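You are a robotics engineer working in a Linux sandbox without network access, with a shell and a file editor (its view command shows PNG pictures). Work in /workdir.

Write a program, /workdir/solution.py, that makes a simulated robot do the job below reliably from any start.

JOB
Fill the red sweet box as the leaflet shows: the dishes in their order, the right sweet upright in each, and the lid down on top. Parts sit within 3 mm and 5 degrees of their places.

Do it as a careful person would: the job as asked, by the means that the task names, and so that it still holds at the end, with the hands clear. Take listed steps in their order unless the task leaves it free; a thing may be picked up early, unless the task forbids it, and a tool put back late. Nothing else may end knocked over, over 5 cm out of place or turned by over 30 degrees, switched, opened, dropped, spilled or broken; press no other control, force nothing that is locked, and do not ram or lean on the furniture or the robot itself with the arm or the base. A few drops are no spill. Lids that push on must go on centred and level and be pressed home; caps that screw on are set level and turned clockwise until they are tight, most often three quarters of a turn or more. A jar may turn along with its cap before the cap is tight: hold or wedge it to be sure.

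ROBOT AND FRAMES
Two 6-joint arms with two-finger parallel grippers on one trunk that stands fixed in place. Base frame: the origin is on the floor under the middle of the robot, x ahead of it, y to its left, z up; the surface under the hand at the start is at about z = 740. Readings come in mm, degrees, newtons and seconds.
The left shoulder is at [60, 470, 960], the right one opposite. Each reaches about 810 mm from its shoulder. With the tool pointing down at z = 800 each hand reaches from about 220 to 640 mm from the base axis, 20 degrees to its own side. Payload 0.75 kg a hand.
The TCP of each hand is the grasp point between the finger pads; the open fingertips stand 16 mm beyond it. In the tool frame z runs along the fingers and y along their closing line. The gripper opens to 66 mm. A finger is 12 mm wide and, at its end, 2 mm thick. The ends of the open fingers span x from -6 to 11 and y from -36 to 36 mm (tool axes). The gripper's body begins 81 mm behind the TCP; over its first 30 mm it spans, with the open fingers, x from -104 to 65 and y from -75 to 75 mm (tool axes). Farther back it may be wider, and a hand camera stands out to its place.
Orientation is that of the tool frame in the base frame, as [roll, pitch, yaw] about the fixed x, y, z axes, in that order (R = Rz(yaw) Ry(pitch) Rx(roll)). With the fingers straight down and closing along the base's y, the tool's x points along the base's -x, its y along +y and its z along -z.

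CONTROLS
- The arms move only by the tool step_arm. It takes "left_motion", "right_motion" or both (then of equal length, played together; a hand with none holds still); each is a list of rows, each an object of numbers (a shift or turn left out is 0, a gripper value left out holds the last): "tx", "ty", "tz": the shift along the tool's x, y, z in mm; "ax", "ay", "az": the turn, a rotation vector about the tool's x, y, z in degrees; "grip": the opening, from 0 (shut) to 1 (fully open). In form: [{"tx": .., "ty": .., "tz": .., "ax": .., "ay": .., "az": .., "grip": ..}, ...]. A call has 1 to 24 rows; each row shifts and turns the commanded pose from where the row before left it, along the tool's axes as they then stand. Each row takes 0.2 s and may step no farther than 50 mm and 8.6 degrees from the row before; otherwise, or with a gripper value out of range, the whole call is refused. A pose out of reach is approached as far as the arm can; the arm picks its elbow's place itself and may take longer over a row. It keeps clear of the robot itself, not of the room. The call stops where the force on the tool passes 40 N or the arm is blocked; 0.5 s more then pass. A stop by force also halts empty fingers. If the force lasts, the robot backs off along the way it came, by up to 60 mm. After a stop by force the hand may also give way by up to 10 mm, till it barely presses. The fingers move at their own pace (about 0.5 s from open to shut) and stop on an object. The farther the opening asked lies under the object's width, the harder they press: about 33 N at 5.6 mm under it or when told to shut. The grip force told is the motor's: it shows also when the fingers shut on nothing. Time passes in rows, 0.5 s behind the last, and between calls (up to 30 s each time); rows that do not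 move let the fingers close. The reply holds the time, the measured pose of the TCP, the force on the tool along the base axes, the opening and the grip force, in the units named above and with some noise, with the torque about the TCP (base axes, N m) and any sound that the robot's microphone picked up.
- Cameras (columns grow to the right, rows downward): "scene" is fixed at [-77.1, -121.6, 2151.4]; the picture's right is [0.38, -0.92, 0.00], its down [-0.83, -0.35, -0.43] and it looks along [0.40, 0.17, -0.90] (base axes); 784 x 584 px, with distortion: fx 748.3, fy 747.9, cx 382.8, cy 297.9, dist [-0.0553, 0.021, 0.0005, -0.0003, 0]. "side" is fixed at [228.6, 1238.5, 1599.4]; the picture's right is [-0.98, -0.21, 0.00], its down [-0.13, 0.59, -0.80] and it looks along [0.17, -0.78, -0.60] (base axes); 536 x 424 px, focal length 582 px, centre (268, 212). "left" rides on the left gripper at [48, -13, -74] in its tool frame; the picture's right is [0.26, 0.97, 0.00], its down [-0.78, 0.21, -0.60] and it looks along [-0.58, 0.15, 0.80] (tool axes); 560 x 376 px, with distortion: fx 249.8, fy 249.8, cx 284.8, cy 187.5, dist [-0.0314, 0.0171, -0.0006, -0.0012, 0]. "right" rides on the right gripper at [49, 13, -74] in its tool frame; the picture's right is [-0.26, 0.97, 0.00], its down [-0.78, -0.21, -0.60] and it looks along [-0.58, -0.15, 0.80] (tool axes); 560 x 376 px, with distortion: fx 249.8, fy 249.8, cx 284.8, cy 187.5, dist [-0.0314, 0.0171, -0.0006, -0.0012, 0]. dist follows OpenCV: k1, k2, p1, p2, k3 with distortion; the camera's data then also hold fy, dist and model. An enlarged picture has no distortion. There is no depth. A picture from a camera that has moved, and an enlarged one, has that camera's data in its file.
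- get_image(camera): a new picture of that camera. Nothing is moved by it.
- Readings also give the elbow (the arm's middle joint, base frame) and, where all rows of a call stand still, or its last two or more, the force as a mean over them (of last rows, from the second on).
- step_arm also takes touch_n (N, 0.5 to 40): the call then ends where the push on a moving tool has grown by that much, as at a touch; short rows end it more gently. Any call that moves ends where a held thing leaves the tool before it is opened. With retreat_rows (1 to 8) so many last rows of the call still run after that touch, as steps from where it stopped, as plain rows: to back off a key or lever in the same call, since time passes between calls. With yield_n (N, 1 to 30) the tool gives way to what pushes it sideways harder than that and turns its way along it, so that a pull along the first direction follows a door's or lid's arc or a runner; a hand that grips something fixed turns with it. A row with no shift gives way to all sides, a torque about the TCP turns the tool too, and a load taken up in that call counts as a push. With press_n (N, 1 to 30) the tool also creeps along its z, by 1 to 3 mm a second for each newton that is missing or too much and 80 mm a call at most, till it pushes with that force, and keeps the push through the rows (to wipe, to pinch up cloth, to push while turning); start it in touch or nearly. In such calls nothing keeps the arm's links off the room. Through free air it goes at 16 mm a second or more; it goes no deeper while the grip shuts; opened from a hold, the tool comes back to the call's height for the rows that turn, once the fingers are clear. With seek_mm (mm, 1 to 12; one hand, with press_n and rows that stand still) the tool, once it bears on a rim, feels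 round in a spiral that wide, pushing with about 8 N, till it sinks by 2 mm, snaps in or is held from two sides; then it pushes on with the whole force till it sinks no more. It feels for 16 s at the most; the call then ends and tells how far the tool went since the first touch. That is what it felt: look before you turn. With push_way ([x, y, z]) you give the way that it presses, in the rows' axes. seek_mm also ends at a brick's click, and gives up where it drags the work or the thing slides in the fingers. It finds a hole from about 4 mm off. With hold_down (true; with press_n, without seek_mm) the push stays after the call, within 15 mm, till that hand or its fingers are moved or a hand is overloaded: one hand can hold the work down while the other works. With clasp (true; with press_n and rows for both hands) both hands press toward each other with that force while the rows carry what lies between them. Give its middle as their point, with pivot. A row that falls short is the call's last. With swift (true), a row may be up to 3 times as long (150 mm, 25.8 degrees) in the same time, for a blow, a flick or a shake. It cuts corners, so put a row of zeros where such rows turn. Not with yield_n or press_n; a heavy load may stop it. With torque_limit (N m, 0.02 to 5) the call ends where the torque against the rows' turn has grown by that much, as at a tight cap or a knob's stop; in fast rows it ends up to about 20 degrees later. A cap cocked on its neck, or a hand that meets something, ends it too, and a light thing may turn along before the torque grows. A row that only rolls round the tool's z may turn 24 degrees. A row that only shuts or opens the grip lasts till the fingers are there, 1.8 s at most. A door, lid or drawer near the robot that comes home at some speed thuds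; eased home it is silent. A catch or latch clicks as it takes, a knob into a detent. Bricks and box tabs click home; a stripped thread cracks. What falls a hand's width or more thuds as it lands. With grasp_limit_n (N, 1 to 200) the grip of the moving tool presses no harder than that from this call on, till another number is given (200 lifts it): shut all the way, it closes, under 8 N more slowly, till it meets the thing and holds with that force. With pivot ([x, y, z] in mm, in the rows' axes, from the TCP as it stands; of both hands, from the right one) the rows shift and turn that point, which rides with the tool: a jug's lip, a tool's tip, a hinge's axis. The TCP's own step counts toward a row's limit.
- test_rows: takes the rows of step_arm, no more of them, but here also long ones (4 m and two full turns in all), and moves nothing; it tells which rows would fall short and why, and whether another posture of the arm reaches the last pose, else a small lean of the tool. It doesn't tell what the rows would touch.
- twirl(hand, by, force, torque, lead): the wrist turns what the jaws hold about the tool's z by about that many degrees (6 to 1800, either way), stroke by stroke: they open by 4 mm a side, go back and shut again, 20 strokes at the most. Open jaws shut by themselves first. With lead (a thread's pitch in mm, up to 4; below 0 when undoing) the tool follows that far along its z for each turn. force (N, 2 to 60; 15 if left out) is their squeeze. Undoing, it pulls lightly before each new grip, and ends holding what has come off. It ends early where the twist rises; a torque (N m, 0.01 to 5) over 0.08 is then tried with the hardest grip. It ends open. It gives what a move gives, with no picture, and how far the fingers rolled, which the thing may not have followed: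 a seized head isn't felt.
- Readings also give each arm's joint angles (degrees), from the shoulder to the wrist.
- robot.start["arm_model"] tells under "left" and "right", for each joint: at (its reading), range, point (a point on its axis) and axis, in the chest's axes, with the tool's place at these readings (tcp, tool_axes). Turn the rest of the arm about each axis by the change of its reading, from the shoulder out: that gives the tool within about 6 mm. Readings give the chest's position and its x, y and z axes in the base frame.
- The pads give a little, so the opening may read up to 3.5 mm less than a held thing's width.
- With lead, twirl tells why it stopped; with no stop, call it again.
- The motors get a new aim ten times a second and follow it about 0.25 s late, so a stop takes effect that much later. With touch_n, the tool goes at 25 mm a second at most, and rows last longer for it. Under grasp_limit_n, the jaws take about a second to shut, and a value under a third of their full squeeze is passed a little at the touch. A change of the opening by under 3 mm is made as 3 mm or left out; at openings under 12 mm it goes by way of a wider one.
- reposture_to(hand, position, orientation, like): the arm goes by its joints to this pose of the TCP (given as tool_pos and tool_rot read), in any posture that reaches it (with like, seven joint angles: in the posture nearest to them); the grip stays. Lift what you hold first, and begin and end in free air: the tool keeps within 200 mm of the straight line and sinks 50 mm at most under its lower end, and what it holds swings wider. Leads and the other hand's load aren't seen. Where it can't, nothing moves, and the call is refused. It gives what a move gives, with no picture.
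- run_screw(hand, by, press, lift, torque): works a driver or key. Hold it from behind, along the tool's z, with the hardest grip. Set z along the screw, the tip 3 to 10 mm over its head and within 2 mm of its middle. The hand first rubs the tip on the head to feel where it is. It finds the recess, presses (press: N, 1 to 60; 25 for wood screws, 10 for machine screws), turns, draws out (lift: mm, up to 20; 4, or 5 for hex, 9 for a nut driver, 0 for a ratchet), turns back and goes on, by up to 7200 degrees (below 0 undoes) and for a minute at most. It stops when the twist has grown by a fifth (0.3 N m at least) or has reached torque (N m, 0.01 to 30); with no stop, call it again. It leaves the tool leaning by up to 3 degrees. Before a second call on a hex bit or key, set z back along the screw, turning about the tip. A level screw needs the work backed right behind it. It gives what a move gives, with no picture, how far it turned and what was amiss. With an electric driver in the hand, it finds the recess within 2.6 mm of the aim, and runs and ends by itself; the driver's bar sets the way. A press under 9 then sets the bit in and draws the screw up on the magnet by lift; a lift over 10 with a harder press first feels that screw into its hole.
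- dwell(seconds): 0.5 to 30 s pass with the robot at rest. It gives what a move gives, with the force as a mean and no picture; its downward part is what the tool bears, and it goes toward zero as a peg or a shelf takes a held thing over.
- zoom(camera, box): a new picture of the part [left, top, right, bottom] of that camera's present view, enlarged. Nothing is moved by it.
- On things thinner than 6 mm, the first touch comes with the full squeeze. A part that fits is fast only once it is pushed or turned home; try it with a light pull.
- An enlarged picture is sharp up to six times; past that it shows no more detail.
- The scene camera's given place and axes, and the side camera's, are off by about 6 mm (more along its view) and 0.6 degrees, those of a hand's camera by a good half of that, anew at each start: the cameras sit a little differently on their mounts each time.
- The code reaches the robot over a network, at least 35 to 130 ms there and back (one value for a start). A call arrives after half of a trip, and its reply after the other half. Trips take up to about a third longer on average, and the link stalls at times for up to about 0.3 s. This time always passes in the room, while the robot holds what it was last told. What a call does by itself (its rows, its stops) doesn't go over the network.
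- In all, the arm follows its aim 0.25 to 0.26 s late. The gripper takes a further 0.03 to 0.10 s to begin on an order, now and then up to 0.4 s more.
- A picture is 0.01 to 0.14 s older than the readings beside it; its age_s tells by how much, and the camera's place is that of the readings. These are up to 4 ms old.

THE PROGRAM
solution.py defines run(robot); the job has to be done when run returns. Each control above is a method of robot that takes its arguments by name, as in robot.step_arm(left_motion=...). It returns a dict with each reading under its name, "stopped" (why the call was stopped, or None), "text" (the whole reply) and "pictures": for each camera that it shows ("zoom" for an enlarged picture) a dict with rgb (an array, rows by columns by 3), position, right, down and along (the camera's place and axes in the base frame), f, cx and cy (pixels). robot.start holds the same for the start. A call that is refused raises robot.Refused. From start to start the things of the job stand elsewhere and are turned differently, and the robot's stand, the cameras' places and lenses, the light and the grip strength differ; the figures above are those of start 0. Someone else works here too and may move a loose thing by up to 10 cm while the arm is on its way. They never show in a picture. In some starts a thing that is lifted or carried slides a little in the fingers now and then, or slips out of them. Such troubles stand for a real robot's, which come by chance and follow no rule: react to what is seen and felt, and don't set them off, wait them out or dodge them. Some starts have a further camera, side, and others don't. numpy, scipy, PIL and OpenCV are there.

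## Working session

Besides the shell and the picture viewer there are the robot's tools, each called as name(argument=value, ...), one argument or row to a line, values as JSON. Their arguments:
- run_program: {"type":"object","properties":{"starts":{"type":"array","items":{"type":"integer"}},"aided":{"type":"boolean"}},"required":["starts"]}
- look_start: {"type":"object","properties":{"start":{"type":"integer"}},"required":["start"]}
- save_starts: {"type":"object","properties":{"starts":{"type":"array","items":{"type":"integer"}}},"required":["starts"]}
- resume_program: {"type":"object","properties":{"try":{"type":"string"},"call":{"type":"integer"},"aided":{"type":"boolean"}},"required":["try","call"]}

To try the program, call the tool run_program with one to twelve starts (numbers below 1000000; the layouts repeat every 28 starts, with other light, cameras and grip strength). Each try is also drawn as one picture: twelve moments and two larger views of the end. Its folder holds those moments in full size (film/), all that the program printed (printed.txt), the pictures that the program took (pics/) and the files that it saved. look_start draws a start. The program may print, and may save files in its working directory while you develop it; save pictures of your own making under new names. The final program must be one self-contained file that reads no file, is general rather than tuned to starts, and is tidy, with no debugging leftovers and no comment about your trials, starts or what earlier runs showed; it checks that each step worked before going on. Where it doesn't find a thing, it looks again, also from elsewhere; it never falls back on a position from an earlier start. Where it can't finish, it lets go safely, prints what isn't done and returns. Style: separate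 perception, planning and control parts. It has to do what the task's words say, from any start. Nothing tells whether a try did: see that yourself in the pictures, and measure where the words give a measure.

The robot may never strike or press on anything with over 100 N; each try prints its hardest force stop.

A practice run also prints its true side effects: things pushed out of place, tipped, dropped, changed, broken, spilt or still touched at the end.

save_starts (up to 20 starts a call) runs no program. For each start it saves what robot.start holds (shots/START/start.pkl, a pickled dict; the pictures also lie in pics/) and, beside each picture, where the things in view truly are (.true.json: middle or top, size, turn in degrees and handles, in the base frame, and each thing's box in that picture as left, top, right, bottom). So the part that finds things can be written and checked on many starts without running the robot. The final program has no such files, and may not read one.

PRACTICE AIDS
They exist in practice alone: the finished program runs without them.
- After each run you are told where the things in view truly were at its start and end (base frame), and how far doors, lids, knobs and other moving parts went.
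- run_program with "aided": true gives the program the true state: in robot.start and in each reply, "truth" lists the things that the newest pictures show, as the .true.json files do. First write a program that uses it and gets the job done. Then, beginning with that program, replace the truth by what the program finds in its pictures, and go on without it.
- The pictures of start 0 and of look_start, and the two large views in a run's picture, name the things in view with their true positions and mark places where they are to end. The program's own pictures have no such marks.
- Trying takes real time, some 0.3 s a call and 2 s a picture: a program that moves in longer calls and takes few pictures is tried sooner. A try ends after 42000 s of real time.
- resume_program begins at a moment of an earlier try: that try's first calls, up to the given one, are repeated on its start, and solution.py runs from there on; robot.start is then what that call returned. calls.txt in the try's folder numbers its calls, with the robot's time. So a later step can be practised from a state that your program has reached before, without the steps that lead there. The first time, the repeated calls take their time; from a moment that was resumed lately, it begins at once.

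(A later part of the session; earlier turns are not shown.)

```bash
cd /workdir && cat src/f_eyes.py src/g_planning.py
```

```text
# ======================================================================================
# Perception: colours, tracking known things and finding missing ones
# ======================================================================================

# Colours as differences from the table's wood: log red/green, log blue/green, log brightness.
FAN_HUES = {"pink": (0.35, 0.22), "purple": (0.25, 0.75), "blue": (-0.6, 0.6),
            "green": (-0.6, -0.38), "yellow": (0.05, -0.9), "orange": (0.36, -0.7)}
SWEET_COLOURS = {"mooncake": (0.34, -0.62, -0.72), "tea": (-0.38, -0.62, -0.55),
                 "taro": (0.24, 0.72, -0.42), "foil": (1.35, 0.2, -1.1),
                 "sesame": (0.23, -0.47, -0.38), "peach": (0.47, 0.35, -0.18),
                 "almond": (-0.06, 0.09, 0.1)}
GLARE = np.array([-0.13, 0.24])

WORK_AREA = (170.0, 890.0, -660.0, 800.0)
SEARCH_ORDER = (  # names, the turns to try, the step in mm
    (("leaflet",), np.arange(-36, 37, 1.5), 4.0), (("lid",), range(0, 60, 3), 3.0),
    (("box",), range(0, 60, 3), 3.0), (("board",), range(-27, 28), 3.0),
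    (FANS, range(0, 360, 5), 2.0), (("white",), range(0, 60, 6), 2.0), (SWEETS, (0,), 1.5))
LARGE_THINGS = ("leaflet", "lid", "box", "board")
GOOD_FIT = 0.55


def tint(log_colours):
    red, green, blue = log_colours.T
    return np.stack([red - green, blue - green, (red + green + blue) / 3], -1)


def square_root(cov):
    values, vectors = np.linalg.eigh(cov)
    return vectors * np.sqrt(np.maximum(values, 0))


class Shot:
    """One picture, read against what is known of the world."""

    def __init__(self, world, camera, view):
        self.world, self.view = world, view
        self.camera = camera + " camera"
        self.hand = camera if camera in HANDS else None
        self.scores = {}

    def seen(self, name):
        return self.scores.get(name, 0) > GOOD_FIT

    def places(self):
        """The known things that may be in the picture, in the camera's frame."""
        to_camera = inverse(self.world.place(self.camera))
        places = {name: to_camera @ self.world.place(name) for name in self.world.things}
        return {name: place for name, place in places.items()
                if self.view.shows(apply(place, SHAPES[name].faces.mean(1)), -200).any()}

    def blockers(self, places):
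        faces = {name: apply(place, SHAPES[name].faces) for name, place in places.items()}
        if self.hand:
            faces[self.hand] = apply(self.world.place(self.hand, self.camera),
                                     Fingers(self.world.openings[self.hand], 1.8).faces)
        return faces

    def edges(self, name, place, blockers):
        others = [faces for other, faces in blockers.items() if other != name]
        return visible_edges(self.view, SHAPES[name], place, others)

    def spread(self, name, size):
        floor = np.repeat((1.0, min(2.0, 60 / size)), 3)
        return square_root(2 * self.world.doubt(name, self.camera) + np.diag(floor ** 2))

    def take_in(self, name, fit, edges, coarseness=1.0, gate=np.inf):
        """Hands a fit to the filter, with the errors that all its edges have in common."""
        place, slopes = self.world.relation(name, self.camera)
        points = apply(fit.place, edges[0])
        middle, size = points.mean(0), max(norm(points.std(0)), 3.0)
        across = coarseness * np.hypot(0.12, 0.2 * norm(middle) / self.view.f)
        common = np.c_[np.diag(np.repeat((across, np.degrees(across / size)), 3)),
                       np.r_[middle * across / size, 0, 0, 0]]
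        basis, rows = np.linalg.qr(fit.slopes)
        common = rows @ carry_twist(middle, fit.place[:3, 3]) @ common
        misses = rows @ twist_between(place, fit.place) + basis.T @ fit.misses
        return self.world.update(rows @ slopes, misses, np.eye(6) + common @ common.T, gate)

    def study_fingers(self):
        shape, place = Fingers(self.world.openings[self.hand]), self.world.place(self.hand, self.camera)
        edges = visible_edges(self.view, shape, place)
        fit = Fit(self.view, edges, place, self.spread(self.hand, 200))
        if fit.score > GOOD_FIT:
            self.take_in(self.hand, fit, edges)
        self.scores[self.hand] = fit.score

    def align(self):
        """Finds the camera's place from all things at once, where it is still unsure."""
        places = self.places()
        blockers = self.blockers(places)
        found = {name: self.edges(name, place, blockers) for name, place in places.items()
                 if self.world.parents[name] not in HANDS}
        if sum(len(edges[0]) for edges in found.values()) < 40:
            return
        anchor = max(found, key=lambda name: len(found[name][0]))
        into = {name: inverse(places[anchor]) @ places[name] for name in found}
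        edges = (np.vstack([apply(into[name], found[name][0]) for name in found]),
                 np.vstack([found[name][1] @ into[name][:3, :3].T for name in found]))
        spread = self.spread(anchor, 200)
        if pixel_spread(self.view, edges, places[anchor], spread) > 10:
            fit = Fit(self.view, edges, places[anchor], spread)
            if fit.score > 0.45:
                self.take_in(anchor, fit, edges, coarseness=8.0)

    def track(self, name, blockers):
        place = self.world.place(name, self.camera)
        edges = self.edges(name, place, blockers)
        if len(edges[0]) < (8 if name in SWEETS else 14):
            return
        if np.median(apply(place, edges[0])[:, 2]) > (1.6 if self.hand else 3.0) * self.view.f:
            return
        fit = Fit(self.view, edges, place, self.spread(name, SHAPES[name].radius))
        self.scores[name] = fit.score
        coarseness = 1.0 if name in DISHES + ("box", "lid") else 2.5
        if self.seen(name) and not self.take_in(name, fit, edges, coarseness, gate=30):
            if fit.score < 0.7:
                self.scores[name] = 0.0
                return
            self.world.loosen(name, (2, 2, 1, 1, 1, 2))
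            if self.hand:
                self.world.loosen(self.hand, DRIFT)
            self.take_in(name, fit, edges, coarseness)

    def study(self, names=None):
        """Refines the places of the known things, and of the camera with them."""
        if self.hand:
            self.align()
        places = self.places()
        blockers = self.blockers(places)
        for name in sorted(places, key=lambda n: (n in SWEETS, n in ("board", "leaflet"),
                                                  norm(places[n][:3, 3]) / SHAPES[n].radius)):
            if names is None or name in names:
                self.track(name, blockers)
        return self

    def wood(self):
        x0, x1, y0, y1 = WORK_AREA
        spots = np.mgrid[x0:x1:8, y0:y1:8, TABLE_Z:TABLE_Z + 1].reshape(3, -1).T
        points = apply(inverse(self.world.place(self.camera)), spots)
        shown = self.view.shows(points)
        bare = shown.copy()
        for name in self.world.things:
            bare &= self.world.beyond_outline(name, spots) > 12
        if "board" in self.world.things:
            bare &= self.world.beyond_table(spots) < -8
        columns, rows = self.view.pixels(points[bare if bare.sum() > 20 else shown]).astype(int).T
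        return np.median(tint(self.view.log[rows, columns]), axis=0)

    def likeness(self, names, place):
        """For each of these names, from 0 to 1, how well the colours at this place suit it."""
        shape = SHAPES[names[0]]
        patch = circle(10).corners(z=4) if names[0] in SWEETS else shape.outline.corners(3, shape.top)
        colours = tint(self.view.colours_within(apply(place, patch))) - self.wood
        if len(colours) < 20:
            return [0.0] * len(names)
        if names[0] in SWEETS:
            known = np.array([SWEET_COLOURS[name] for name in names])
            slack = (0.04, 0.06, 0.2) + np.abs(known) * (0.15, 0.15, 0.0)
            return 1 / (1 + (((colours.mean(0) - known) / slack) ** 2).sum(1) / 6)
        hues = colours[:, :2]
        glare = np.clip(hues @ GLARE / (GLARE @ GLARE), 0, 1)
        vivid = norm(hues - np.outer(glare, GLARE), axis=1) > 0.15
        if names[0] in FANS:
            votes = (hues[vivid] @ unit([FAN_HUES[name] for name in FANS]).T).argmax(1)
            return [np.sum(votes == FANS.index(name)) / max(len(votes), 0.15 * len(hues))
                    for name in names]
        if names[0] in ("white", "board"):
            return [min(1.0, 1.3 * np.mean(~vivid & (glare > 0.2)))]
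        return [1.0]

    def is_vacant(self, name, place):
        """Whether a missing thing could lie here, with the known things where they are."""
        world, spot = self.world, place[:3, 3]
        if "board" in world.things and world.beyond_table(spot) > 0:
            return False
        holders = ("board", "box") + DISHES * (name in SWEETS) + SWEETS * (name not in SWEETS)
        return all(world.beyond_outline(other, spot) > 8 for other in world.things
                   if other not in holders and world.parents[other] not in HANDS)

    def sightings(self, names, yaws, step, area):
        """Looks for things of one kind in an area: gives merit, name and pose of each match."""
        camera = self.world.place(self.camera)
        blockers = self.blockers(self.places())
        spread = both_axes(camera[:3, :3].T) * (step, step, 2, 0.5, 0.5, 2)
        spots = sweep_table(self.view, camera, SHAPES[names[0]], list(yaws), step, area)
        spots = (spot for spot in spots if self.is_vacant(names[0], spot))
        for spot in itertools.islice(spots, 12):
            for name, likeness in zip(names, self.likeness(names, inverse(camera) @ spot)):
                place = inverse(camera) @ self.world.resting(name, spot)[1]
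                edges = self.edges(name, place, blockers) if likeness > 0.3 else ((),)
                if len(edges[0]) >= (10 if name in SWEETS else 30):
                    fit = Fit(self.view, edges, place, spread)
                    if fit.score > GOOD_FIT:
                        yield fit.score * likeness, name, camera @ fit.place


class Eyes:
    def __init__(self, robot, world):
        self.robot, self.world = robot, world
        self.lenses = {}
        for camera in ("scene",) + HANDS:
            view = View(robot.get_image(camera=camera)["pictures"][camera])
            self.lenses[camera] = view
            if camera in HANDS:
                mount = inverse(told_tool_pose(robot.start, camera)) @ view.told_pose
                world.put(camera + " camera", camera, mount, (5, 4, 7, 0.4, 0.4, 0.4))
            else:
                world.put("scene camera", None, view.told_pose, (7, 7, 14, 0.6, 0.6, 0.6))

    def shoot(self, camera, points=None):
        """A picture, enlarged round these points (base frame) if any are given."""
        if points is not None:
            lens = self.lenses[camera]
            pixels = lens.pixels(apply(inverse(self.world.place(camera + " camera")), points))
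            low, high = np.clip((pixels.min(0), pixels.max(0)), 0, lens.size)
            size = lens.size * max(*((high - low) / lens.size), 1 / 6)
            if size[0] < 0.9 * lens.size[0]:
                low = np.clip((low + high - size) / 2, 0, lens.size - size)
                reply = self.robot.zoom(camera=camera, box=[int(v) for v in (*low, *(low + size))])
                return Shot(self.world, camera, View(reply["pictures"]["zoom"]))
        return Shot(self.world, camera, View(self.robot.get_image(camera=camera)["pictures"][camera]))

    def look(self, camera, name=None, margin=15.0):
        """Studies a picture of the camera, enlarged round the thing if one is named."""
        if name is None:
            return self.shoot(camera).study()
        shape = SHAPES[name]
        corners = np.vstack([shape.outline.corners(-margin, z) for z in (-shape.waist, shape.top)])
        return self.shoot(camera, apply(self.world.place(name), corners)).study()

    def look_at_fingers(self, hand):
        self.shoot(hand).study_fingers()
        tips = list(itertools.product((-14, 16), (-46, 46), (-10, 20)))
        self.shoot(hand, apply(self.world.place(hand), tips)).study_fingers()

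    def discover(self, wanted, shots):
        """Adds those of the wanted things that show in the shots, each given with its area."""
        for group, yaws, step in SEARCH_ORDER:
            names = [name for name in group if name in wanted and name not in self.world.things]
            if not names:
                continue
            found = [(*sighting, shot) for shot, area in shots
                     for sighting in shot.sightings(names, yaws, step, area)]
            for _, name, place, shot in sorted(found, key=lambda sighting: -sighting[0]):
                if name not in self.world.things and shot.is_vacant(name, place):
                    self.settle(name, place, 25.0)
                    if not shot.study([name]).seen(name):
                        self.world.forget(name)

    def settle(self, name, place, doubt):
        """Notes a thing as resting about at this place."""
        parent, rest = self.world.resting(name, place)
        sigmas = (doubt, doubt, 0.15, 0.1, 0.1, 2.0)
        if name in SWEETS:
            near_board = -8 < self.world.beyond_outline("board", rest[:3, 3]) < 22
            sigmas = (doubt, doubt, 2.5 if near_board else 0.7, 2.0, 2.0, 0.0)
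        elif parent or name == "leaflet":
            sigmas = (doubt, doubt, 2.0, 2.0, 2.0, 2.0)
        self.world.put(name, parent, inverse(self.world.place(parent)) @ rest, sigmas)

    def survey(self, wanted):
        """Checks all known things with the scene camera and finds the missing ones."""
        whole = self.shoot("scene")
        self.discover([name for name in wanted if name in LARGE_THINGS], [(whole, WORK_AREA)])
        x0, x1, y0, y1 = WORK_AREA
        tiles = []
        for xs, ys in itertools.product(itertools.pairwise(np.linspace(x0, x1, 4)),
                                        itertools.pairwise(np.linspace(y0, y1, 6))):
            corners = itertools.product(np.add(xs, (-55, 55)), np.add(ys, (-55, 55)), [TABLE_Z + 15])
            tiles.append((self.shoot("scene", list(corners)).study(), np.r_[xs, ys] + (-6, 6, -6, 6)))
        self.discover([name for name in wanted if name not in LARGE_THINGS], tiles)


# ======================================================================================
# Planning: grips, stances, stopovers and paths
# ======================================================================================

DOWNWARD = about(1, 180)
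Handling = collections.namedtuple("Handling", "width approach release force drops")
Move = collections.namedtuple("Move", "cost hand grip goal")
Goal = collections.namedtuple("Goal", "parent local")  # a pose in the box's frame, or the base's


def handling(name):
    """The gripped width, the openings before and after, the squeeze, and the heights from
    which the thing may be let go."""
    if name in SWEETS:
        width = SHAPES[name].width
        return Handling(width, width + 14, width + 4, 3.0, (1.0, 3.0, 5.0, 7.0, 9.0))
    if name == "lid":
        return Handling(2 * KNOB_RADIUS, 44.0, 36.0, 200.0, (0.0,))
    return Handling(4.2 if name == "box" else DISH_WALL, 20.0, 13.0, 200.0, (0.5,))


def grip_at(point, angle, tilt, depth):
    """The tool pose that has this point between the pads, that far behind the fingertips.
    The tool leans in the plane of the given heading, with its camera on the upper side."""
    rotation = about(2, angle) @ DOWNWARD @ about(1, tilt)
    return pose(point - rotation @ (3.2, 0, 16 - depth), rotation)


def tilt_cost(tilt):
    return (tilt / (30 if tilt > 0 else 14)) ** 2


def wall_grips(outline, thickness, height, walls):
    corners = outline.corners(thickness / 2, height)
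    for wall in walls:
        a, b = corners[wall], corners[(wall + 1) % len(corners)]
        along = unit(b - a)
        for offset, flip, tilt in itertools.product((-24, -12, 0, 12, 24), (0, 180),
                                                    (-22, -12, 0, 12, 24, 34, 42)):
            if abs(offset) < norm(b - a) / 2 - 12:
                point = (a + b) / 2 + along * offset + UP * 4 * abs(np.sin(np.radians(tilt)))
                angle = np.degrees(np.arctan2(along[1], along[0])) + flip
                yield grip_at(point, angle, tilt, 0), tilt_cost(tilt) + (offset / 25) ** 2


@functools.cache
def grips(name):
    """Tool poses in the thing's frame, each with a cost; its symmetric copies are left out."""
    shape = SHAPES[name]
    if name in SWEETS:
        point, depth = (UP * 0, 4.0) if shape.ball else (UP * 2.5, 1.5)
        return [(grip_at(point, 0, tilt, depth), tilt_cost(tilt))
                for tilt in (-10, 0, 10, 20, 28, 35, 41, 46)]
    if name == "lid":
        return [(grip_at(UP * KNOB_MIDDLE, angle, tilt, 7), tilt_cost(tilt))
                for angle in range(0, 60, 10) for tilt in (0, 15, 28, 38, 46, 52)]
    if name == "box":
        return list(wall_grips(shape.outline, 4.2, 10.5, (0,)))
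    return list(wall_grips(shape.outline, DISH_WALL, 14.0, (0, 1, 3) if name in FANS else (0,)))


@functools.cache
def copies(name):
    """The turns about its own axis that leave a thing the same."""
    angles = np.arange(0, 360, SHAPES[name].symmetry or 7.5)
    return np.array([pose(rotation=about(2, angle)) for angle in angles])


@functools.cache
def gripper_points(opening):
    """Points on the gripper in the tool frame, and the room that each needs."""
    sections = np.array(Fingers.SECTIONS)
    fingers = []
    for z in (16, 13, 10, 7, 4, 1, -2, -6, -10, -16, -24, -34, -50):
        x0, x1, y0, y1 = (np.interp(z, sections[:, 4], column) for column in sections.T[:4])
        fingers += [(x, side * (opening / 2 + y), z) for side in (-1, 1)
                    for x in (x0, (x0 + x1) / 2, x1) for y in (y0, y1)]
    body = [*itertools.product((-104, -80, -55), (-25, 0, 25), [-92]),
            *itertools.product((-30, 0, 30), (-75, -50, -25, 25, 50, 75), [-76]),
            *itertools.product((45, 65), (-25, 0, 25), [-67])]
    return np.array(fingers + body, float), np.repeat((0.0, 6.0), (len(fingers), len(body)))


class Planner:
    def __init__(self, world):
        self.world = world

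    def obstacles(self, *besides):
        return [name for name in self.world.things
                if name not in besides and self.world.parents[name] not in HANDS]

    def posture_costs(self, hand, tools):
        joints = self.world.joints_for(hand, tools)
        spare = np.minimum(joints - JOINT_LOW, JOINT_HIGH - joints)
        costs = 1.5 * np.exp(-np.maximum(spare, 0) / 8).sum(1)
        return np.where(spare.min(1) < 0, np.inf, costs), joints

    def room(self, name, place, tools, opening):
        """The room left round the gripper at each tool pose, with the thing at this place."""
        points, needed = gripper_points(round(opening))
        points = apply(tools, points)
        free = self.world.clearance(points, self.obstacles(name))
        if name not in SWEETS:
            free = np.minimum(free, SHAPES[name].distance(apply(inverse(place), points)))
        return (free - needed).min(1)

    def stance_costs(self, hand, name, place, held, opening, drops=(0.0,)):
        """For each symmetric copy of a grip on the thing at this place: the cost, the joints,
        and the height above the place that the gripper has to keep."""
        tools = place @ copies(name) @ held
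        costs, joints = self.posture_costs(hand, tools)
        tight = np.full((len(drops), len(tools)), np.inf)
        usable = np.flatnonzero(np.isfinite(costs))
        for row, drop in zip(tight, drops if len(usable) else ()):
            room = self.room(name, shifted(place, UP * drop), shifted(tools[usable], UP * drop), opening)
            row[usable] = np.where(room > 0.2, 4 * np.exp(-np.abs(room) / 1.3), np.inf) + (drop / 4) ** 2
        return costs + tight.min(0), joints, np.array(drops)[tight.argmin(0)]

    def approach_opening(self, name):
        tight = self.world.parents[name] == "box"
        return handling(name).release + 1 if tight else handling(name).approach

    def pick_costs(self, hand, name, place, grip):
        return self.stance_costs(hand, name, place, grip, self.approach_opening(name))[:2]

    def place_costs(self, hand, name, goal, grip):
        how = handling(name)
        return self.stance_costs(hand, name, self.pose_of(goal), grip, how.release, how.drops)

    def pose_of(self, goal):
        return self.world.place(goal.parent) @ goal.local

    @staticmethod
    def swing_cost(name, one, other):
        """Loosely held things swing in the fingers when the wrist rolls far."""
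        return ((one[..., 5] - other[..., 5]) / (250 if name in DISHES else 110)) ** 2

    def direct_move(self, name, place, goal, hands=HANDS):
        """The best way for one hand to bring the thing from this place to the goal."""
        best = Move(np.inf, None, None, goal)
        for hand, (grip, cost) in itertools.product(hands, sorted(grips(name), key=lambda g: g[1])):
            if cost >= best.cost or not all(self.may_reach(hand, p) for p in (place, self.pose_of(goal))):
                continue
            placing, there, _ = self.place_costs(hand, name, goal, grip)
            if cost + placing.min() >= best.cost:
                continue
            picking, here = self.pick_costs(hand, name, place, grip)
            total = cost + picking + (placing + self.swing_cost(name, here[:, None], there)).min(1)
            total += np.abs(here[:, 5] - self.world.joints(hand)[5]) / 1500
            if total.min() < best.cost:
                best = Move(total.min(), hand, copies(name)[total.argmin()] @ grip, goal)
        return best

    @staticmethod
    def may_reach(hand, place):
        return norm((place[:3, 3] - SHOULDER[hand])[:2]) < 800

    def free_spots(self, name, hands):
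        """Level spots for setting the thing down, those that suit these hands first."""
        world, radius = self.world, SHAPES[name].radius
        x0, x1, y0, y1 = WORK_AREA
        spots = np.mgrid[x0:x1:6, y0:y1:6, TABLE_Z + 4:TABLE_Z + 5].reshape(3, -1).T
        free = np.min([world.beyond_outline(other, spots) for other in self.obstacles(name, "board")], 0)
        past_board = world.beyond_outline("board", spots)
        level = (past_board > radius + 6) | ((past_board < -18) & (name in SWEETS)) | (name == "lid")
        gap = 12 if name == "lid" else 30
        spots = spots[level & (free > radius + gap) & (world.beyond_table(spots) < -45)]
        spans = np.array([norm((spots - SHOULDER[hand])[:, :2], axis=1) for hand in hands])
        spots = spots[np.argsort(np.abs(spans - 480).max(0))]
        while len(spots):
            yield spots[0]
            spots = spots[norm(spots - spots[0], axis=1) > 50]

    def stopovers(self, name, hands, count):
        shape = SHAPES[name]
        yaws = range(0, 360, 45) if name in FANS else (0,)
        for spot, yaw in itertools.product(itertools.islice(self.free_spots(name, hands), count), yaws):
            yield Goal(*self.world.resting(name, shape.standing(*spot[:2], yaw)))

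    def next_move(self, name, goal):
        """The first move of the best route to the goal, which may lead over a stopover on the
        table. The cost is that of the whole route."""
        place = self.world.place(name)
        best = self.direct_move(name, place, goal)
        detour = 3.5
        for stopover in self.stopovers(name, HANDS, 4) if best.cost > detour + 1 else ():
            second = self.direct_move(name, stopover.local, goal)
            if second.cost + detour < best.cost:
                first = self.direct_move(name, place, stopover)
                if first.cost + second.cost + detour < best.cost:
                    best = first._replace(cost=first.cost + second.cost + detour)
        return best

    def box_shift(self, hand, span):
        """The clear slide that brings the box nearest to this distance from a shoulder, and
        by how much nearer."""
        world, box = self.world, self.world.place("box")
        lengths = np.arange(0, 200, 5.0)
        shifts = np.array([np.outer(lengths, heading(angle)) for angle in range(0, 360, 5)])
        rims = apply(box, SHAPES["box"].rim) + shifts[:, :, None]
        free = np.min([world.beyond_outline(name, rims).min(-1) for name in world.children(None)
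                       if name != "box"] + [-world.beyond_table(rims).max(-1)], axis=0)
        clear = np.logical_and.accumulate(free > np.minimum(9, free[:, :1] - 0.5), axis=1)
        excess = np.maximum(norm((box[:3, 3] + shifts - SHOULDER[hand])[..., :2], axis=-1) - span, 0)
        best = np.unravel_index(np.where(clear, excess + 0.2 * lengths, np.inf).argmin(), clear.shape)
        return shifts[best], excess[0, 0] - excess[best]

    def box_handle(self, shift):
        """The wall by which to slide the box: its own, or that of a dish that sits in it."""
        world, best = self.world, (None, Move(np.inf, None, None, None))
        handles = ["box"] + [name for name in world.children("box") if name in FANS]
        for name, hand in itertools.product(handles, HANDS):
            for grip, cost in grips(name):
                tools = world.place(name) @ copies(name) @ grip
                lever = (tools[:, :3, 3] - world.place("box")[:3, 3])[:, :2]
                total = cost + (name != "box") + 6 * (1 - unit(lever) @ unit(shift[:2]))
                total += self.posture_costs(hand, shifted(tools, shift))[0]
                if total.min() < best[1].cost:
                    total += self.pick_costs(hand, name, world.place(name), grip)[0]
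                if total.min() < best[1].cost:
                    best = name, Move(total.min(), hand, copies(name)[total.argmin()] @ grip, None)
        return best

    def landing(self, hand, name, goal):
        """The goal, turned and raised to suit the way in which the thing is held."""
        costs, joints, drops = self.place_costs(hand, name, goal, self.world.place(hand, name))
        costs = costs + self.swing_cost(name, joints, self.world.joints(hand))
        best = costs.argmin()
        if np.isinf(costs[best]):
            return None
        return goal._replace(local=shifted(goal.local @ copies(name)[best], UP * drops[best]))

    def swept_points(self, hand):
        points = [gripper_points(round(self.world.openings[hand]))[0]]
        points += [apply(self.world.place(name, hand), SHAPES[name].rim)
                   for name in self.world.children(hand)]
        return np.vstack(points)

    def path(self, hand, end, margin=22.0):
        """Joints from here to the end, raised and drawn in where things are in the way."""
        world, start = self.world, self.world.joints(hand)
        shares = np.linspace(0, 1, 2 + int(np.max(np.abs(end - start) / (3, 4, 6, 8, 8, 10))))
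        tools = [world.tool_at(hand, start + (end - start) * share) for share in shares]
        heights = np.interp(shares, (0, 1), (tools[0][2, 3], tools[-1][2, 3]))
        bumps = np.minimum(1, 5 * np.minimum(shares, 1 - shares))[:, None]
        sags = np.outer(np.maximum(heights - [tool[2, 3] for tool in tools], 0), UP)
        inward = unit([(SHOULDER[hand] - tool[:3, 3]) * (1, 1, 0) for tool in tools])
        points = np.array([apply(tool, self.swept_points(hand)) for tool in tools])
        best = np.inf, sags
        for lift, pull in itertools.product((0, 25, 55, 90), (0, 50, 110, 180)):
            shifts = sags + bumps * (UP * lift + inward * pull)
            free = world.clearance(points + shifts[:, None], self.obstacles()).min(1)
            cost = lift + pull + 3 * np.square(np.maximum(margin - free, 0)).sum()
            best = min(best, (cost, shifts), key=lambda choice: choice[0])
        path = np.array([world.joints_within_reach(hand, shifted(*pair)) for pair in zip(tools, best[1])])
        straight = start + np.outer(shares, end - start)
        path = straight + wrap(path - straight)
        return np.vstack([np.clip(path[1:-1], JOINT_LOW - 5, JOINT_HIGH + 3), end])
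```

```bash
cd /workdir && cat src/h_control.py src/i_skills.py src/j_job.py dev/debug.py dev/x.py dev/build.sh dev/ed.py dev/lib.py
```

```text
# ======================================================================================
# Control: moving the soft arms to where the fingers truly have to be
# ======================================================================================

FULL_OPENING = 66.0
ROW_KEYS = ("tx", "ty", "tz", "ax", "ay", "az")


class Setback(Exception):
    """A step did not work out; the job goes on from what is seen next."""


class JointLag:
    """How far each joint stays behind its command: a sag, and friction against its motion."""

    def __init__(self):
        self.values = np.array([(0, -0.7, 0.25, 0, 0, 0), (0.36, 0.8, 0.55, 0.25, 0.25, 0.25)]).T
        self.cov = np.tile(np.diag((0.4, 0.15)) ** 2, (6, 1, 1))

    def lead(self, ways):
        return self.values[:, 0] + ways * self.values[:, 1]

    def learn(self, lag, ways, moved):
        """Takes in the lag at the end of a move, of joints that ran or should have run."""
        self.cov += np.diag((1.0, 0.3)) * (0.02 ** 2 + 0.002 * np.abs(moved))[:, None, None]
        telling = (moved * ways > 0.05) | ((lag - self.lead(ways)) * ways > 0)
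        for i in np.flatnonzero(telling):
            row = np.array([1, ways[i]])
            gain = self.cov[i] @ row / (row @ self.cov[i] @ row + 0.02 ** 2)
            self.values[i] += gain * (lag[i] - row @ self.values[i])
            self.cov[i] -= np.outer(gain, row @ self.cov[i])
        self.values = np.clip(self.values, (-3, 0.05), (3, 1.6))


class Arm:
    def __init__(self, robot, world, hand):
        self.robot, self.world, self.hand = robot, world, hand
        self.aim = world.joints(hand)
        self.lag = JointLag()

    @property
    def tool(self):
        return self.world.place(self.hand)

    @property
    def opening(self):
        return self.world.openings[self.hand]

    def rows_to(self, aim):
        step = inverse(forward(self.aim)[0]) @ forward(aim)[0]
        shift, rotation = step[:3, 3], turn_vector(step[:3, :3])
        if norm(shift) > 49 or norm(rotation) > 8.5:
            return self.rows_to((self.aim + aim) / 2) + self.rows_to(aim)
        self.aim = aim
        return [dict(zip(ROW_KEYS, np.r_[shift, rotation].tolist()))]

    def play(self, rows, **options):
        for first in range(0, len(rows), 24):
            reply = self.robot.step_arm(**{self.hand + "_motion": rows[first:first + 24]}, **options)
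            self.world.read(reply)
            if reply["stopped"]:
                self.aim = self.world.joints(self.hand)
                self.lag.cov += np.diag((0.3, 0.0))
                raise Setback(f"the {self.hand} arm {reply['stopped']}")

    def grip(self, opening, **options):
        self.play([{"grip": opening / FULL_OPENING}], **options)

    def follow(self, path, pace, opening=None, learn=True):
        """Runs along joint readings at this many mm a row, easing in and out."""
        path = np.vstack([self.world.joints(self.hand), path])
        tools = [forward(joints)[0] for joints in path]
        twists = np.array([twist_between(a, b) for a, b in itertools.pairwise(tools)])
        effort = np.maximum(norm(twists[:, :3], axis=1), 5 * norm(twists[:, 3:], axis=1)) / pace
        effort = np.r_[0, np.cumsum(effort)]
        count = np.arange(int(effort[-1] + 1.3 + min(effort[-1], 1.7)))
        speeds = np.minimum(1, np.minimum(0.4 + 0.4 * count, 0.12 * 2.5 ** count[::-1].clip(0, 3)))
        marks = np.r_[0, np.cumsum(speeds)] / speeds.sum() * effort[-1]
        wanted = np.array([np.interp(marks, effort, joint) for joint in path.T]).T
        ways = np.sign(np.diff(wanted, axis=0)) * (np.ptp(path, axis=0) > 0.015)
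        rows = [row for aim in wanted[1:] + self.lag.lead(ways) for row in self.rows_to(aim)]
        if opening is not None and abs(opening - self.opening) > 1.5:
            rows[0]["grip"] = opening / FULL_OPENING
        self.play(rows)
        if learn:
            joints = self.world.joints(self.hand)
            self.lag.learn(self.aim - joints, ways[-1], joints - path[0])

    def line(self, tool, pace=12.0, opening=None, learn=True):
        """Goes straight to a pose of the tool."""
        start, twist = self.tool, twist_between(self.tool, tool)
        shares = np.linspace(0, 1, 2 + int(norm(twist[:3]) / 25))[1:]
        path = [self.world.joints_within_reach(self.hand, twisted(start, twist * share))
                for share in shares]
        if np.abs(path[-1] - self.world.joints(self.hand)).max() > 90:
            raise Setback(f"the {self.hand} wrist is at the end of its range")
        self.follow(path, pace, opening, learn)

    def miss(self, tool):
        twist = twist_between(self.tool, tool)
        return max(norm(twist[:3] * (1, 1, 0.5)), norm(twist[3:]))

    def settle(self, tool, tolerance, opening=None):
        """Goes to a pose, and again till the readings agree."""
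        for _ in range(5):
            if self.miss(tool) < tolerance and opening is None:
                return
            self.line(tool, opening=opening)
            opening = None


# ======================================================================================
# Control: picking, placing and sliding, each checked by the hand's camera
# ======================================================================================

PARKED = {hand: backward(pose(heading(angle) * 280 + UP * 40, about(2, angle) @ DOWNWARD))
          for hand, angle in zip(HANDS, (-82, 82))}
LOOKING_HEIGHT = 52.0


def backed_off(tool, distance):
    return tool @ pose((0, 0, -distance))


class Skills:
    def __init__(self, robot):
        self.world = World()
        self.world.read(robot.start)
        self.eyes = Eyes(robot, self.world)
        self.planner = Planner(self.world)
        self.arms = {hand: Arm(robot, self.world, hand) for hand in HANDS}

    def park(self, hands=HANDS[::-1]):
        for hand in hands:
            if np.abs(self.world.joints(hand) - PARKED[hand]).max() > 6:
                self.arms[hand].follow(self.planner.path(hand, PARKED[hand]), 40)

    def travel(self, hand, tool, opening=None):
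        self.park([other for other in HANDS if other != hand])
        joints = np.clip(self.world.joints_within_reach(hand, tool), JOINT_LOW - 6, JOINT_HIGH + 4)
        pace = 28 if self.world.children(hand) else 40
        self.arms[hand].follow(self.planner.path(hand, joints), pace, opening)

    def survey(self):
        self.park()
        self.eyes.survey(list(SHAPES))

    def viewpoint(self, hand, spot, roll, tilt, distance):
        outward = (spot - SHOULDER[hand]) * (1, 1, 0)
        angle = np.degrees(np.arctan2(outward[1], outward[0])) + roll
        return grip_at(spot, angle, tilt, 0) @ pose((0.25 * distance, 0, -distance))

    def calibrate(self, hand):
        """Learns the arm's errors from views of the known things in varied postures."""
        spots = sorted((self.world.place(name)[:3, 3] for name in self.world.children(None)
                        if name in ("box", "lid") + FANS),
                       key=lambda spot: abs(norm((spot - SHOULDER[hand])[:2]) - 520))
        spots = [spot for spot in spots[:3] if norm((spot - SHOULDER[hand])[:2]) < 700] or spots[:1]
        postures = ((0, 0), (-70, 0), (-130, 30), (70, 0), (130, 30))
        for (roll, tilt), spot in zip(postures, itertools.cycle(spots)):
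            self.travel(hand, self.viewpoint(hand, spot, roll, tilt, 150), FULL_OPENING)
            if roll in (0, 70):
                self.eyes.look_at_fingers(hand)
            self.eyes.look(hand)

    def confirm(self, hand, *names):
        """Looks at the things with the hand's camera; gives those that it cannot make out."""
        shot = self.eyes.look(hand)
        for name in names:
            if not shot.seen(name):
                self.world.loosen(name, (5, 5, 3, 4, 4, 6))
                shot.study([name])
        return [name for name in names if not shot.seen(name)]

    def require(self, hand, name):
        if self.confirm(hand, name):
            self.world.forget(name)
            raise Setback(f"{name} is not where it was")

    def reach_for(self, name, move):
        """Brings the open fingers round the thing."""
        world, arm = self.world, self.arms[move.hand]
        planned = world.place(name) @ move.grip
        top = world.place(name)[2, 3] + max(top for _, top, _ in SHAPES[name].prisms)
        if world.parents[name] == "box":
            top = max(top, TABLE_Z + BOX_FLOOR + FAN_DISH.top)
        above = (top + 9 - apply(planned, (0, 0, 16))[2]) / -planned[2, 2]
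        self.travel(move.hand, backed_off(planned, above + 45), FULL_OPENING)
        for distance, opening in ((above, self.planner.approach_opening(name)), (0, None)):
            self.require(move.hand, name)
            tool = world.place(name) @ move.grip
            if norm(twist_between(planned, tool)) > 14:
                raise Setback(f"{name} has moved")
            if not distance:
                arm.settle(backed_off(tool, above), 2.0)
            arm.settle(backed_off(tool, distance), 3.0 if distance else 1.0, opening)

    def pick(self, name, move):
        world, arm, how = self.world, self.arms[move.hand], handling(name)
        self.reach_for(name, move)
        arm.grip(0, grasp_limit_n=how.force)
        if not how.width - 5 < arm.opening < how.width + 3:
            arm.grip(how.release)
            raise Setback(f"the fingers shut to {arm.opening} mm on {name}")
        world.hand_over(name, move.hand, (2, 2, 2, 3, 3, 3))
        arm.line(shifted(arm.tool, UP * LOOKING_HEIGHT))
        self.check_hold(move.hand, name)

    def check_hold(self, hand, name, *landmarks):
        self.world.loosen(name, (0.7, 0.5, 0.7, 1, 1, 1))
        unseen = self.confirm(hand, name, *landmarks)
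        if name in unseen:
            raise Setback(f"{name} is not between the fingers")
        return not unseen

    def place(self, hand, name, goal):
        world, arm = self.world, self.arms[hand]
        landing = self.planner.landing(hand, name, goal)
        if landing is None:
            raise Setback(f"{name} cannot be set down as it is held")

        def tool(height):
            return shifted(self.planner.pose_of(landing), UP * height) @ world.place(hand, name)

        self.travel(hand, tool(LOOKING_HEIGHT))
        if goal.parent is None:
            self.check_hold(hand, name)
        else:
            world.loosen("box", (0.5, 0.5, 0, 0, 0, 0.3))
            if not self.check_hold(hand, name, *["box"] * (name in DISHES)):
                world.forget("box")
                raise Setback("the box is not where it was")
            arm.settle(tool(LOOKING_HEIGHT - 15), 2.0)
            for _ in range(4):
                arm.settle(tool(12), 0.7)
                self.check_hold(hand, name)
                if arm.miss(tool(12)) < 1.5:
                    break
        arm.settle(tool(9), 0.6 if goal.parent else 3.0)
        arm.line(tool(0), pace=4, learn=False)
        arm.grip(handling(name).release, grasp_limit_n=200)
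        self.eyes.settle(name, world.place(name), 2.5)
        arm.line(shifted(arm.tool, UP * 30))
        arm.line(backed_off(arm.tool, 25), opening=FULL_OPENING)
        self.require(hand, name)

    def slide_box(self, handle, move, shift):
        world, arm = self.world, self.arms[move.hand]
        self.reach_for(handle, move)
        arm.grip(0, grasp_limit_n=200)
        start = arm.tool
        arm.line(shifted(start, shift + UP), pace=8, learn=False)
        arm.grip(handling(handle).release)
        slid = shifted(world.place("box"), (arm.tool[:3, 3] - start[:3, 3]) * (1, 1, 0))
        world.put("box", None, slid, (5, 5, 0.15, 0.1, 0.1, 3))
        arm.line(shifted(arm.tool, UP * 35))
        arm.line(backed_off(arm.tool, 25), opening=FULL_OPENING)
        self.require(move.hand, "box")


# ======================================================================================
# The job
# ======================================================================================

STEPS = DISHES + SWEETS + ("lid",)


class Job(Skills):
    def goal(self, name):
        if name == "lid":
            return Goal("box", pose(UP * BOX_FLANGE))
        if name in SWEETS:
            return Goal("box", shifted(self.goal(DISH_OF[name]).local, UP * (DISH_FLOOR + SHAPES[name].waist)))
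        if name == "white":
            return Goal("box", pose(UP * BOX_FLOOR))
        if not hasattr(self, 'first'):
            self.first = round((yaw_of(self.world.place("box")) - 30) / 60)
        return Goal("box", slot_pose(self.first + FANS.index(name)))

    def offset(self, name):
        place = inverse(self.goal(name).local) @ self.world.place(name, "box")
        return np.r_[place[:3, 3], tilt_of(place), wrap(yaw_of(place), SHAPES[name].symmetry or 1e-6)]

    def is_done(self, name):
        if name not in self.world.things:
            return False
        x, y, z, tilt, yaw = self.offset(name)
        return np.hypot(x, y) < 2.2 and abs(z) < 3 and (tilt < 4 or name in SWEETS) and abs(yaw) < 4

    def step(self, name):
        world = self.world
        shift, gain = self.planner.box_shift("left", 510)
        span = norm((world.place("box")[:3, 3] - SHOULDER["left"])[:2])
        if name != "lid" and span > 540 and (gain > 60 or span - gain < 530):
            handle, move = self.planner.box_handle(shift)
            if handle:
                return self.slide_box(handle, move, shift)
        move = self.planner.next_move(name, self.goal(name))
        if move.hand is None:
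            raise Setback("no way")
        self.pick(name, move)
        self.place(move.hand, name, move.goal)

    def do(self):
        self.survey()
        for hand in HANDS[::-1]:
            self.calibrate(hand)
        for name in STEPS:
            for _ in range(4):
                if name not in self.world.things or "box" not in self.world.things:
                    self.survey()
                if self.is_done(name):
                    break
                try:
                    self.step(name)
                except Setback as setback:
                    print(setback)
                    for hand, arm in self.arms.items():
                        if self.world.children(hand):
                            return
                        if arm.tool[2, 3] < 830:
                            arm.line(shifted(arm.tool, UP * 50))


def run(robot):
    Job(robot).do()


# ---------------------------------------------------------------- development harness
import pickle, time, traceback
np.set_printoptions(precision=1, suppress=True, linewidth=200)
_D = dict(n=0, t=0, calls=[], truth={}, job=None, last=None, ncall=0)
_LOG = open('log.txt', 'w')
def log(*a): print(f"{_D['t']:6.1f} c{_D['ncall']}", *a, file=_LOG, flush=True)
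_KEY={'lacquer sweet box':'box','sweet box lid':'lid','small mooncake':'mooncake','green tea cake':'tea','red foil sweet':'foil','long sweet board':'board'}
class _Robot:
    def __init__(s, r): s.r = r; s.start = r.start; s.Refused = r.Refused; _D['last'] = {k: v for k, v in r.start.items() if k not in ('pictures', 'arm_model')}
    def __getattr__(s, name):
        def call(**k):
            r = getattr(s.r, name)(**k); _D['ncall'] += 1
            for t in r.get('truth') or (): _D['truth'][_KEY.get(t['name'], t['name'].split()[0])] = t
            if 'left_tool_pos' in r:
                _D['t'] = r['t']; _D['last'] = {a: b for a, b in r.items() if a not in ('pictures', 'truth')}
                extra = [l for l in r['text'].split('\n') if not l.startswith(('t:', 'left_', 'right_', 'chest')) and l.strip()]
                if extra: log('   !!', ' | '.join(extra)[:200])
            return r
        return call
def _wrap(cls, name, before=None, after=None):
    f = getattr(cls, name)
    def g(self, *a, **k):
        if before: before(self, *a, **k)
        r = f(self, *a, **k)
        if after: after(self, r, *a, **k)
        return r
    setattr(cls, name, g)
def _shot(self, shot, camera, points=None):
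    _D['n'] += 1; shot.n = f"p{_D['n']:03d}"; v = shot.view
    cv2.imwrite(shot.n + '.jpg', v.rgb[:, :, ::-1], [cv2.IMWRITE_JPEG_QUALITY, 96, cv2.IMWRITE_JPEG_SAMPLING_FACTOR, cv2.IMWRITE_JPEG_SAMPLING_FACTOR_444])
    shot.meta = dict(camera=camera, f=v.f, cx=v.centre[0], cy=v.centre[1], position=v.told_pose[:3, 3], right=v.told_pose[:3, 0], down=v.told_pose[:3, 1], along=v.told_pose[:3, 2], read=_D['last'], truth=dict(_D['truth']), before=_dump(self.world))
    pickle.dump(shot.meta, open(shot.n + '.pkl', 'wb'))
def _dump(w): return dict(nodes={k: dict(vars(n)) for k, n in w.nodes.items()}, parents=dict(w.parents), spans=dict(w.spans), cov=w.cov.astype(np.float32), openings=dict(w.openings))
def _studied(self, r, *a):
    if not hasattr(self, 'n'): return
    self.meta['after'] = {k: self.world.place(k, self.camera) for k in self.world.things + list(HANDS)}; self.meta['scores'] = dict(self.scores)
    pickle.dump(self.meta, open(self.n + '.pkl', 'wb'))
    if self.scores and self.hand: log('   ', self.n, self.camera[0], ' '.join(f'{k}{int(100 * v)}' for k, v in self.scores.items()))
_wrap(Eyes, 'shoot', after=_shot); _wrap(Shot, 'study', after=_studied); _wrap(Shot, 'study_fingers', after=_studied)
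def _follow0(self, path, pace, *a, **k): self._q0 = self.world.joints(self.hand); self._lag0 = self.lag.values.copy(); self._aim0 = self.aim
def _follow(self, r, path, pace, *a, **k): _D['calls'].append(dict(hand=self.hand, q0=self._q0, want=np.array(path[-1]), q=self.world.joints(self.hand), aim=self.aim, aim0=self._aim0, lag=self._lag0, pace=pace, t=_D['t']))
_wrap(Arm, 'follow', _follow0, _follow)
_wrap(Arm, 'line', after=lambda s, r, tool, *a, **k: log('      line z', round(tool[2, 3] - 740, 1), 'miss', twist_between(tool, s.tool), 'F', _D['last'][s.hand + '_ft_force']))
_wrap(Arm, 'grip', after=lambda s, r, o, **k: log('   grip', round(o, 1), k, '->', s.opening, _D['last'][s.hand + '_gripper_force']))
def _tilt(g): return int(round(np.degrees(np.arcsin(g[2, 0]))))
def _pick0(s, name, move): s._grip = move.grip; log('PICK', name, move.hand, 'tilt', _tilt(move.grip), 'cost', round(move.cost, 1), 'to', move.goal.parent or move.goal.local[:2, 3], 'at', s.world.place(name)[:3, 3])
_wrap(Skills, 'pick', _pick0)
_wrap(Skills, 'check_hold', after=lambda s, r, hand, name, *a: log('   held', name, 'vs plan', twist_between(inverse(s._grip), s.world.place(name, hand)), 'open', s.world.openings[hand]))
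def _true(name):
    T = _D['truth']
    if name not in T or 'box' not in T: return ''
    b, t = T['box'], T[name]; d = about(2, -b['yaw']) @ (np.array(t['centre']) - b['centre'])
    return f"TRUE r={norm(d[:2]):.1f} a={wrap(np.degrees(np.arctan2(d[1], d[0])) - 30, 60):.1f} foot={t['foot_top_z']} tilt={t['tilt']} yaw={wrap(t['yaw'] - b['yaw'], 60):.0f}"
_wrap(Skills, 'place', after=lambda s, r, hand, name, goal: log('PLACED', name, (s.offset(name), _true(name)) if goal.parent else twist_between(goal.local, s.world.place(name))))
_wrap(Skills, 'slide_box', lambda s, h, m, sh: log('SLIDE', h, m.hand, sh, s.world.place('box')[:3, 3], round(yaw_of(s.world.place('box')), 1)), lambda s, r, *a: log('SLID', s.world.place('box')[:3, 3], round(yaw_of(s.world.place('box')), 1)))
_wrap(Skills, 'survey', after=lambda s, r, *a, **k: log('SURVEY', f"p{_D['n']:03d}", 'missing', [k for k in SHAPES if k not in s.world.things]))
_wrap(Setback, '__init__', lambda s, m: log('SETBACK', m))
_wrap(Skills, '__init__', lambda s, r: _D.update(job=s))
_run = run
def run(robot):
    t0 = time.time()
    try: _run(_Robot(robot))
    except Exception: log(traceback.format_exc()); print(traceback.format_exc()[-600:])
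    log('END real', round(time.time() - t0), 'cpu', round(time.process_time())); pickle.dump(_D['calls'], open('moves.pkl', 'wb'))
STEPS=("white","green","yellow","taro","foil")
#!/bin/bash
cd /workdir; if [ "$1" = final ]; then cat src/*.py > solution.py; else cat src/*.py $1 dev/debug.py > solution.py; fi; python -m py_compile solution.py && wc -l solution.py
import glob
def sub(mod,a,b,n=1):
    f=glob.glob(f'/workdir/src/{mod}_*.py')[0]; s=open(f).read()
    assert s.count(a)==n,(mod,a[:60],s.count(a)); open(f,'w').write(s.replace(a,b))
def between(mod,a,b,new):
    f=glob.glob(f'/workdir/src/{mod}_*.py')[0]; s=open(f).read()
    assert s.count(a)==1,(mod,a[:60],s.count(a)); i=s.index(a); j=s.index(b,i+1) if b else len(s); open(f,'w').write(s[:i]+new+s[j:])
import glob, pickle, json, sys, time
sys.path.insert(0,'/workdir/dev'); from mont import mont
for _f in sorted(glob.glob('/workdir/src/*.py')): exec(compile(open(_f).read(),_f,'exec'))
np.set_printoptions(precision=2, suppress=True, linewidth=200)
KEY={'lacquer sweet box':'box','sweet box lid':'lid','small mooncake':'mooncake','green tea cake':'tea','red foil sweet':'foil','long sweet board':'board'}
def key(n): return KEY.get(n,n.split()[0])
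def truth(s):
    T={}
    for f in glob.glob(f'/workdir/shots/{s}/pics/*.true.json'):
        for t in json.load(open(f))['things']: T[key(t['name'])]=t
    return T
def start(s): return pickle.load(open(f'/workdir/shots/{s}/start.pkl','rb'))
def load(f):
    d=pickle.load(open(f+'.pkl','rb')); d['rgb']=cv2.imread(f+'.png')[:,:,::-1].copy(); return d
def canvas(view,s=2): return cv2.resize((255*(view.rgb[:,:,::-1]/255.)**.75).astype(np.uint8),None,fx=s,fy=s,interpolation=cv2.INTER_CUBIC)
def draw(view,C,s=2,im=None,col=(255,255,0),text=None):
    if im is None: im=canvas(view,s)
    uv=(view.pixels(C)+.5)*s-.5
    for u,v in uv: cv2.circle(im,(int(u*8),int(v*8)),8,col,-1,cv2.LINE_AA,3)
    if text and len(uv): cv2.putText(im,text,tuple(int(a) for a in uv.mean(0)),0,.45,col,1,cv2.LINE_AA)
    return im
```

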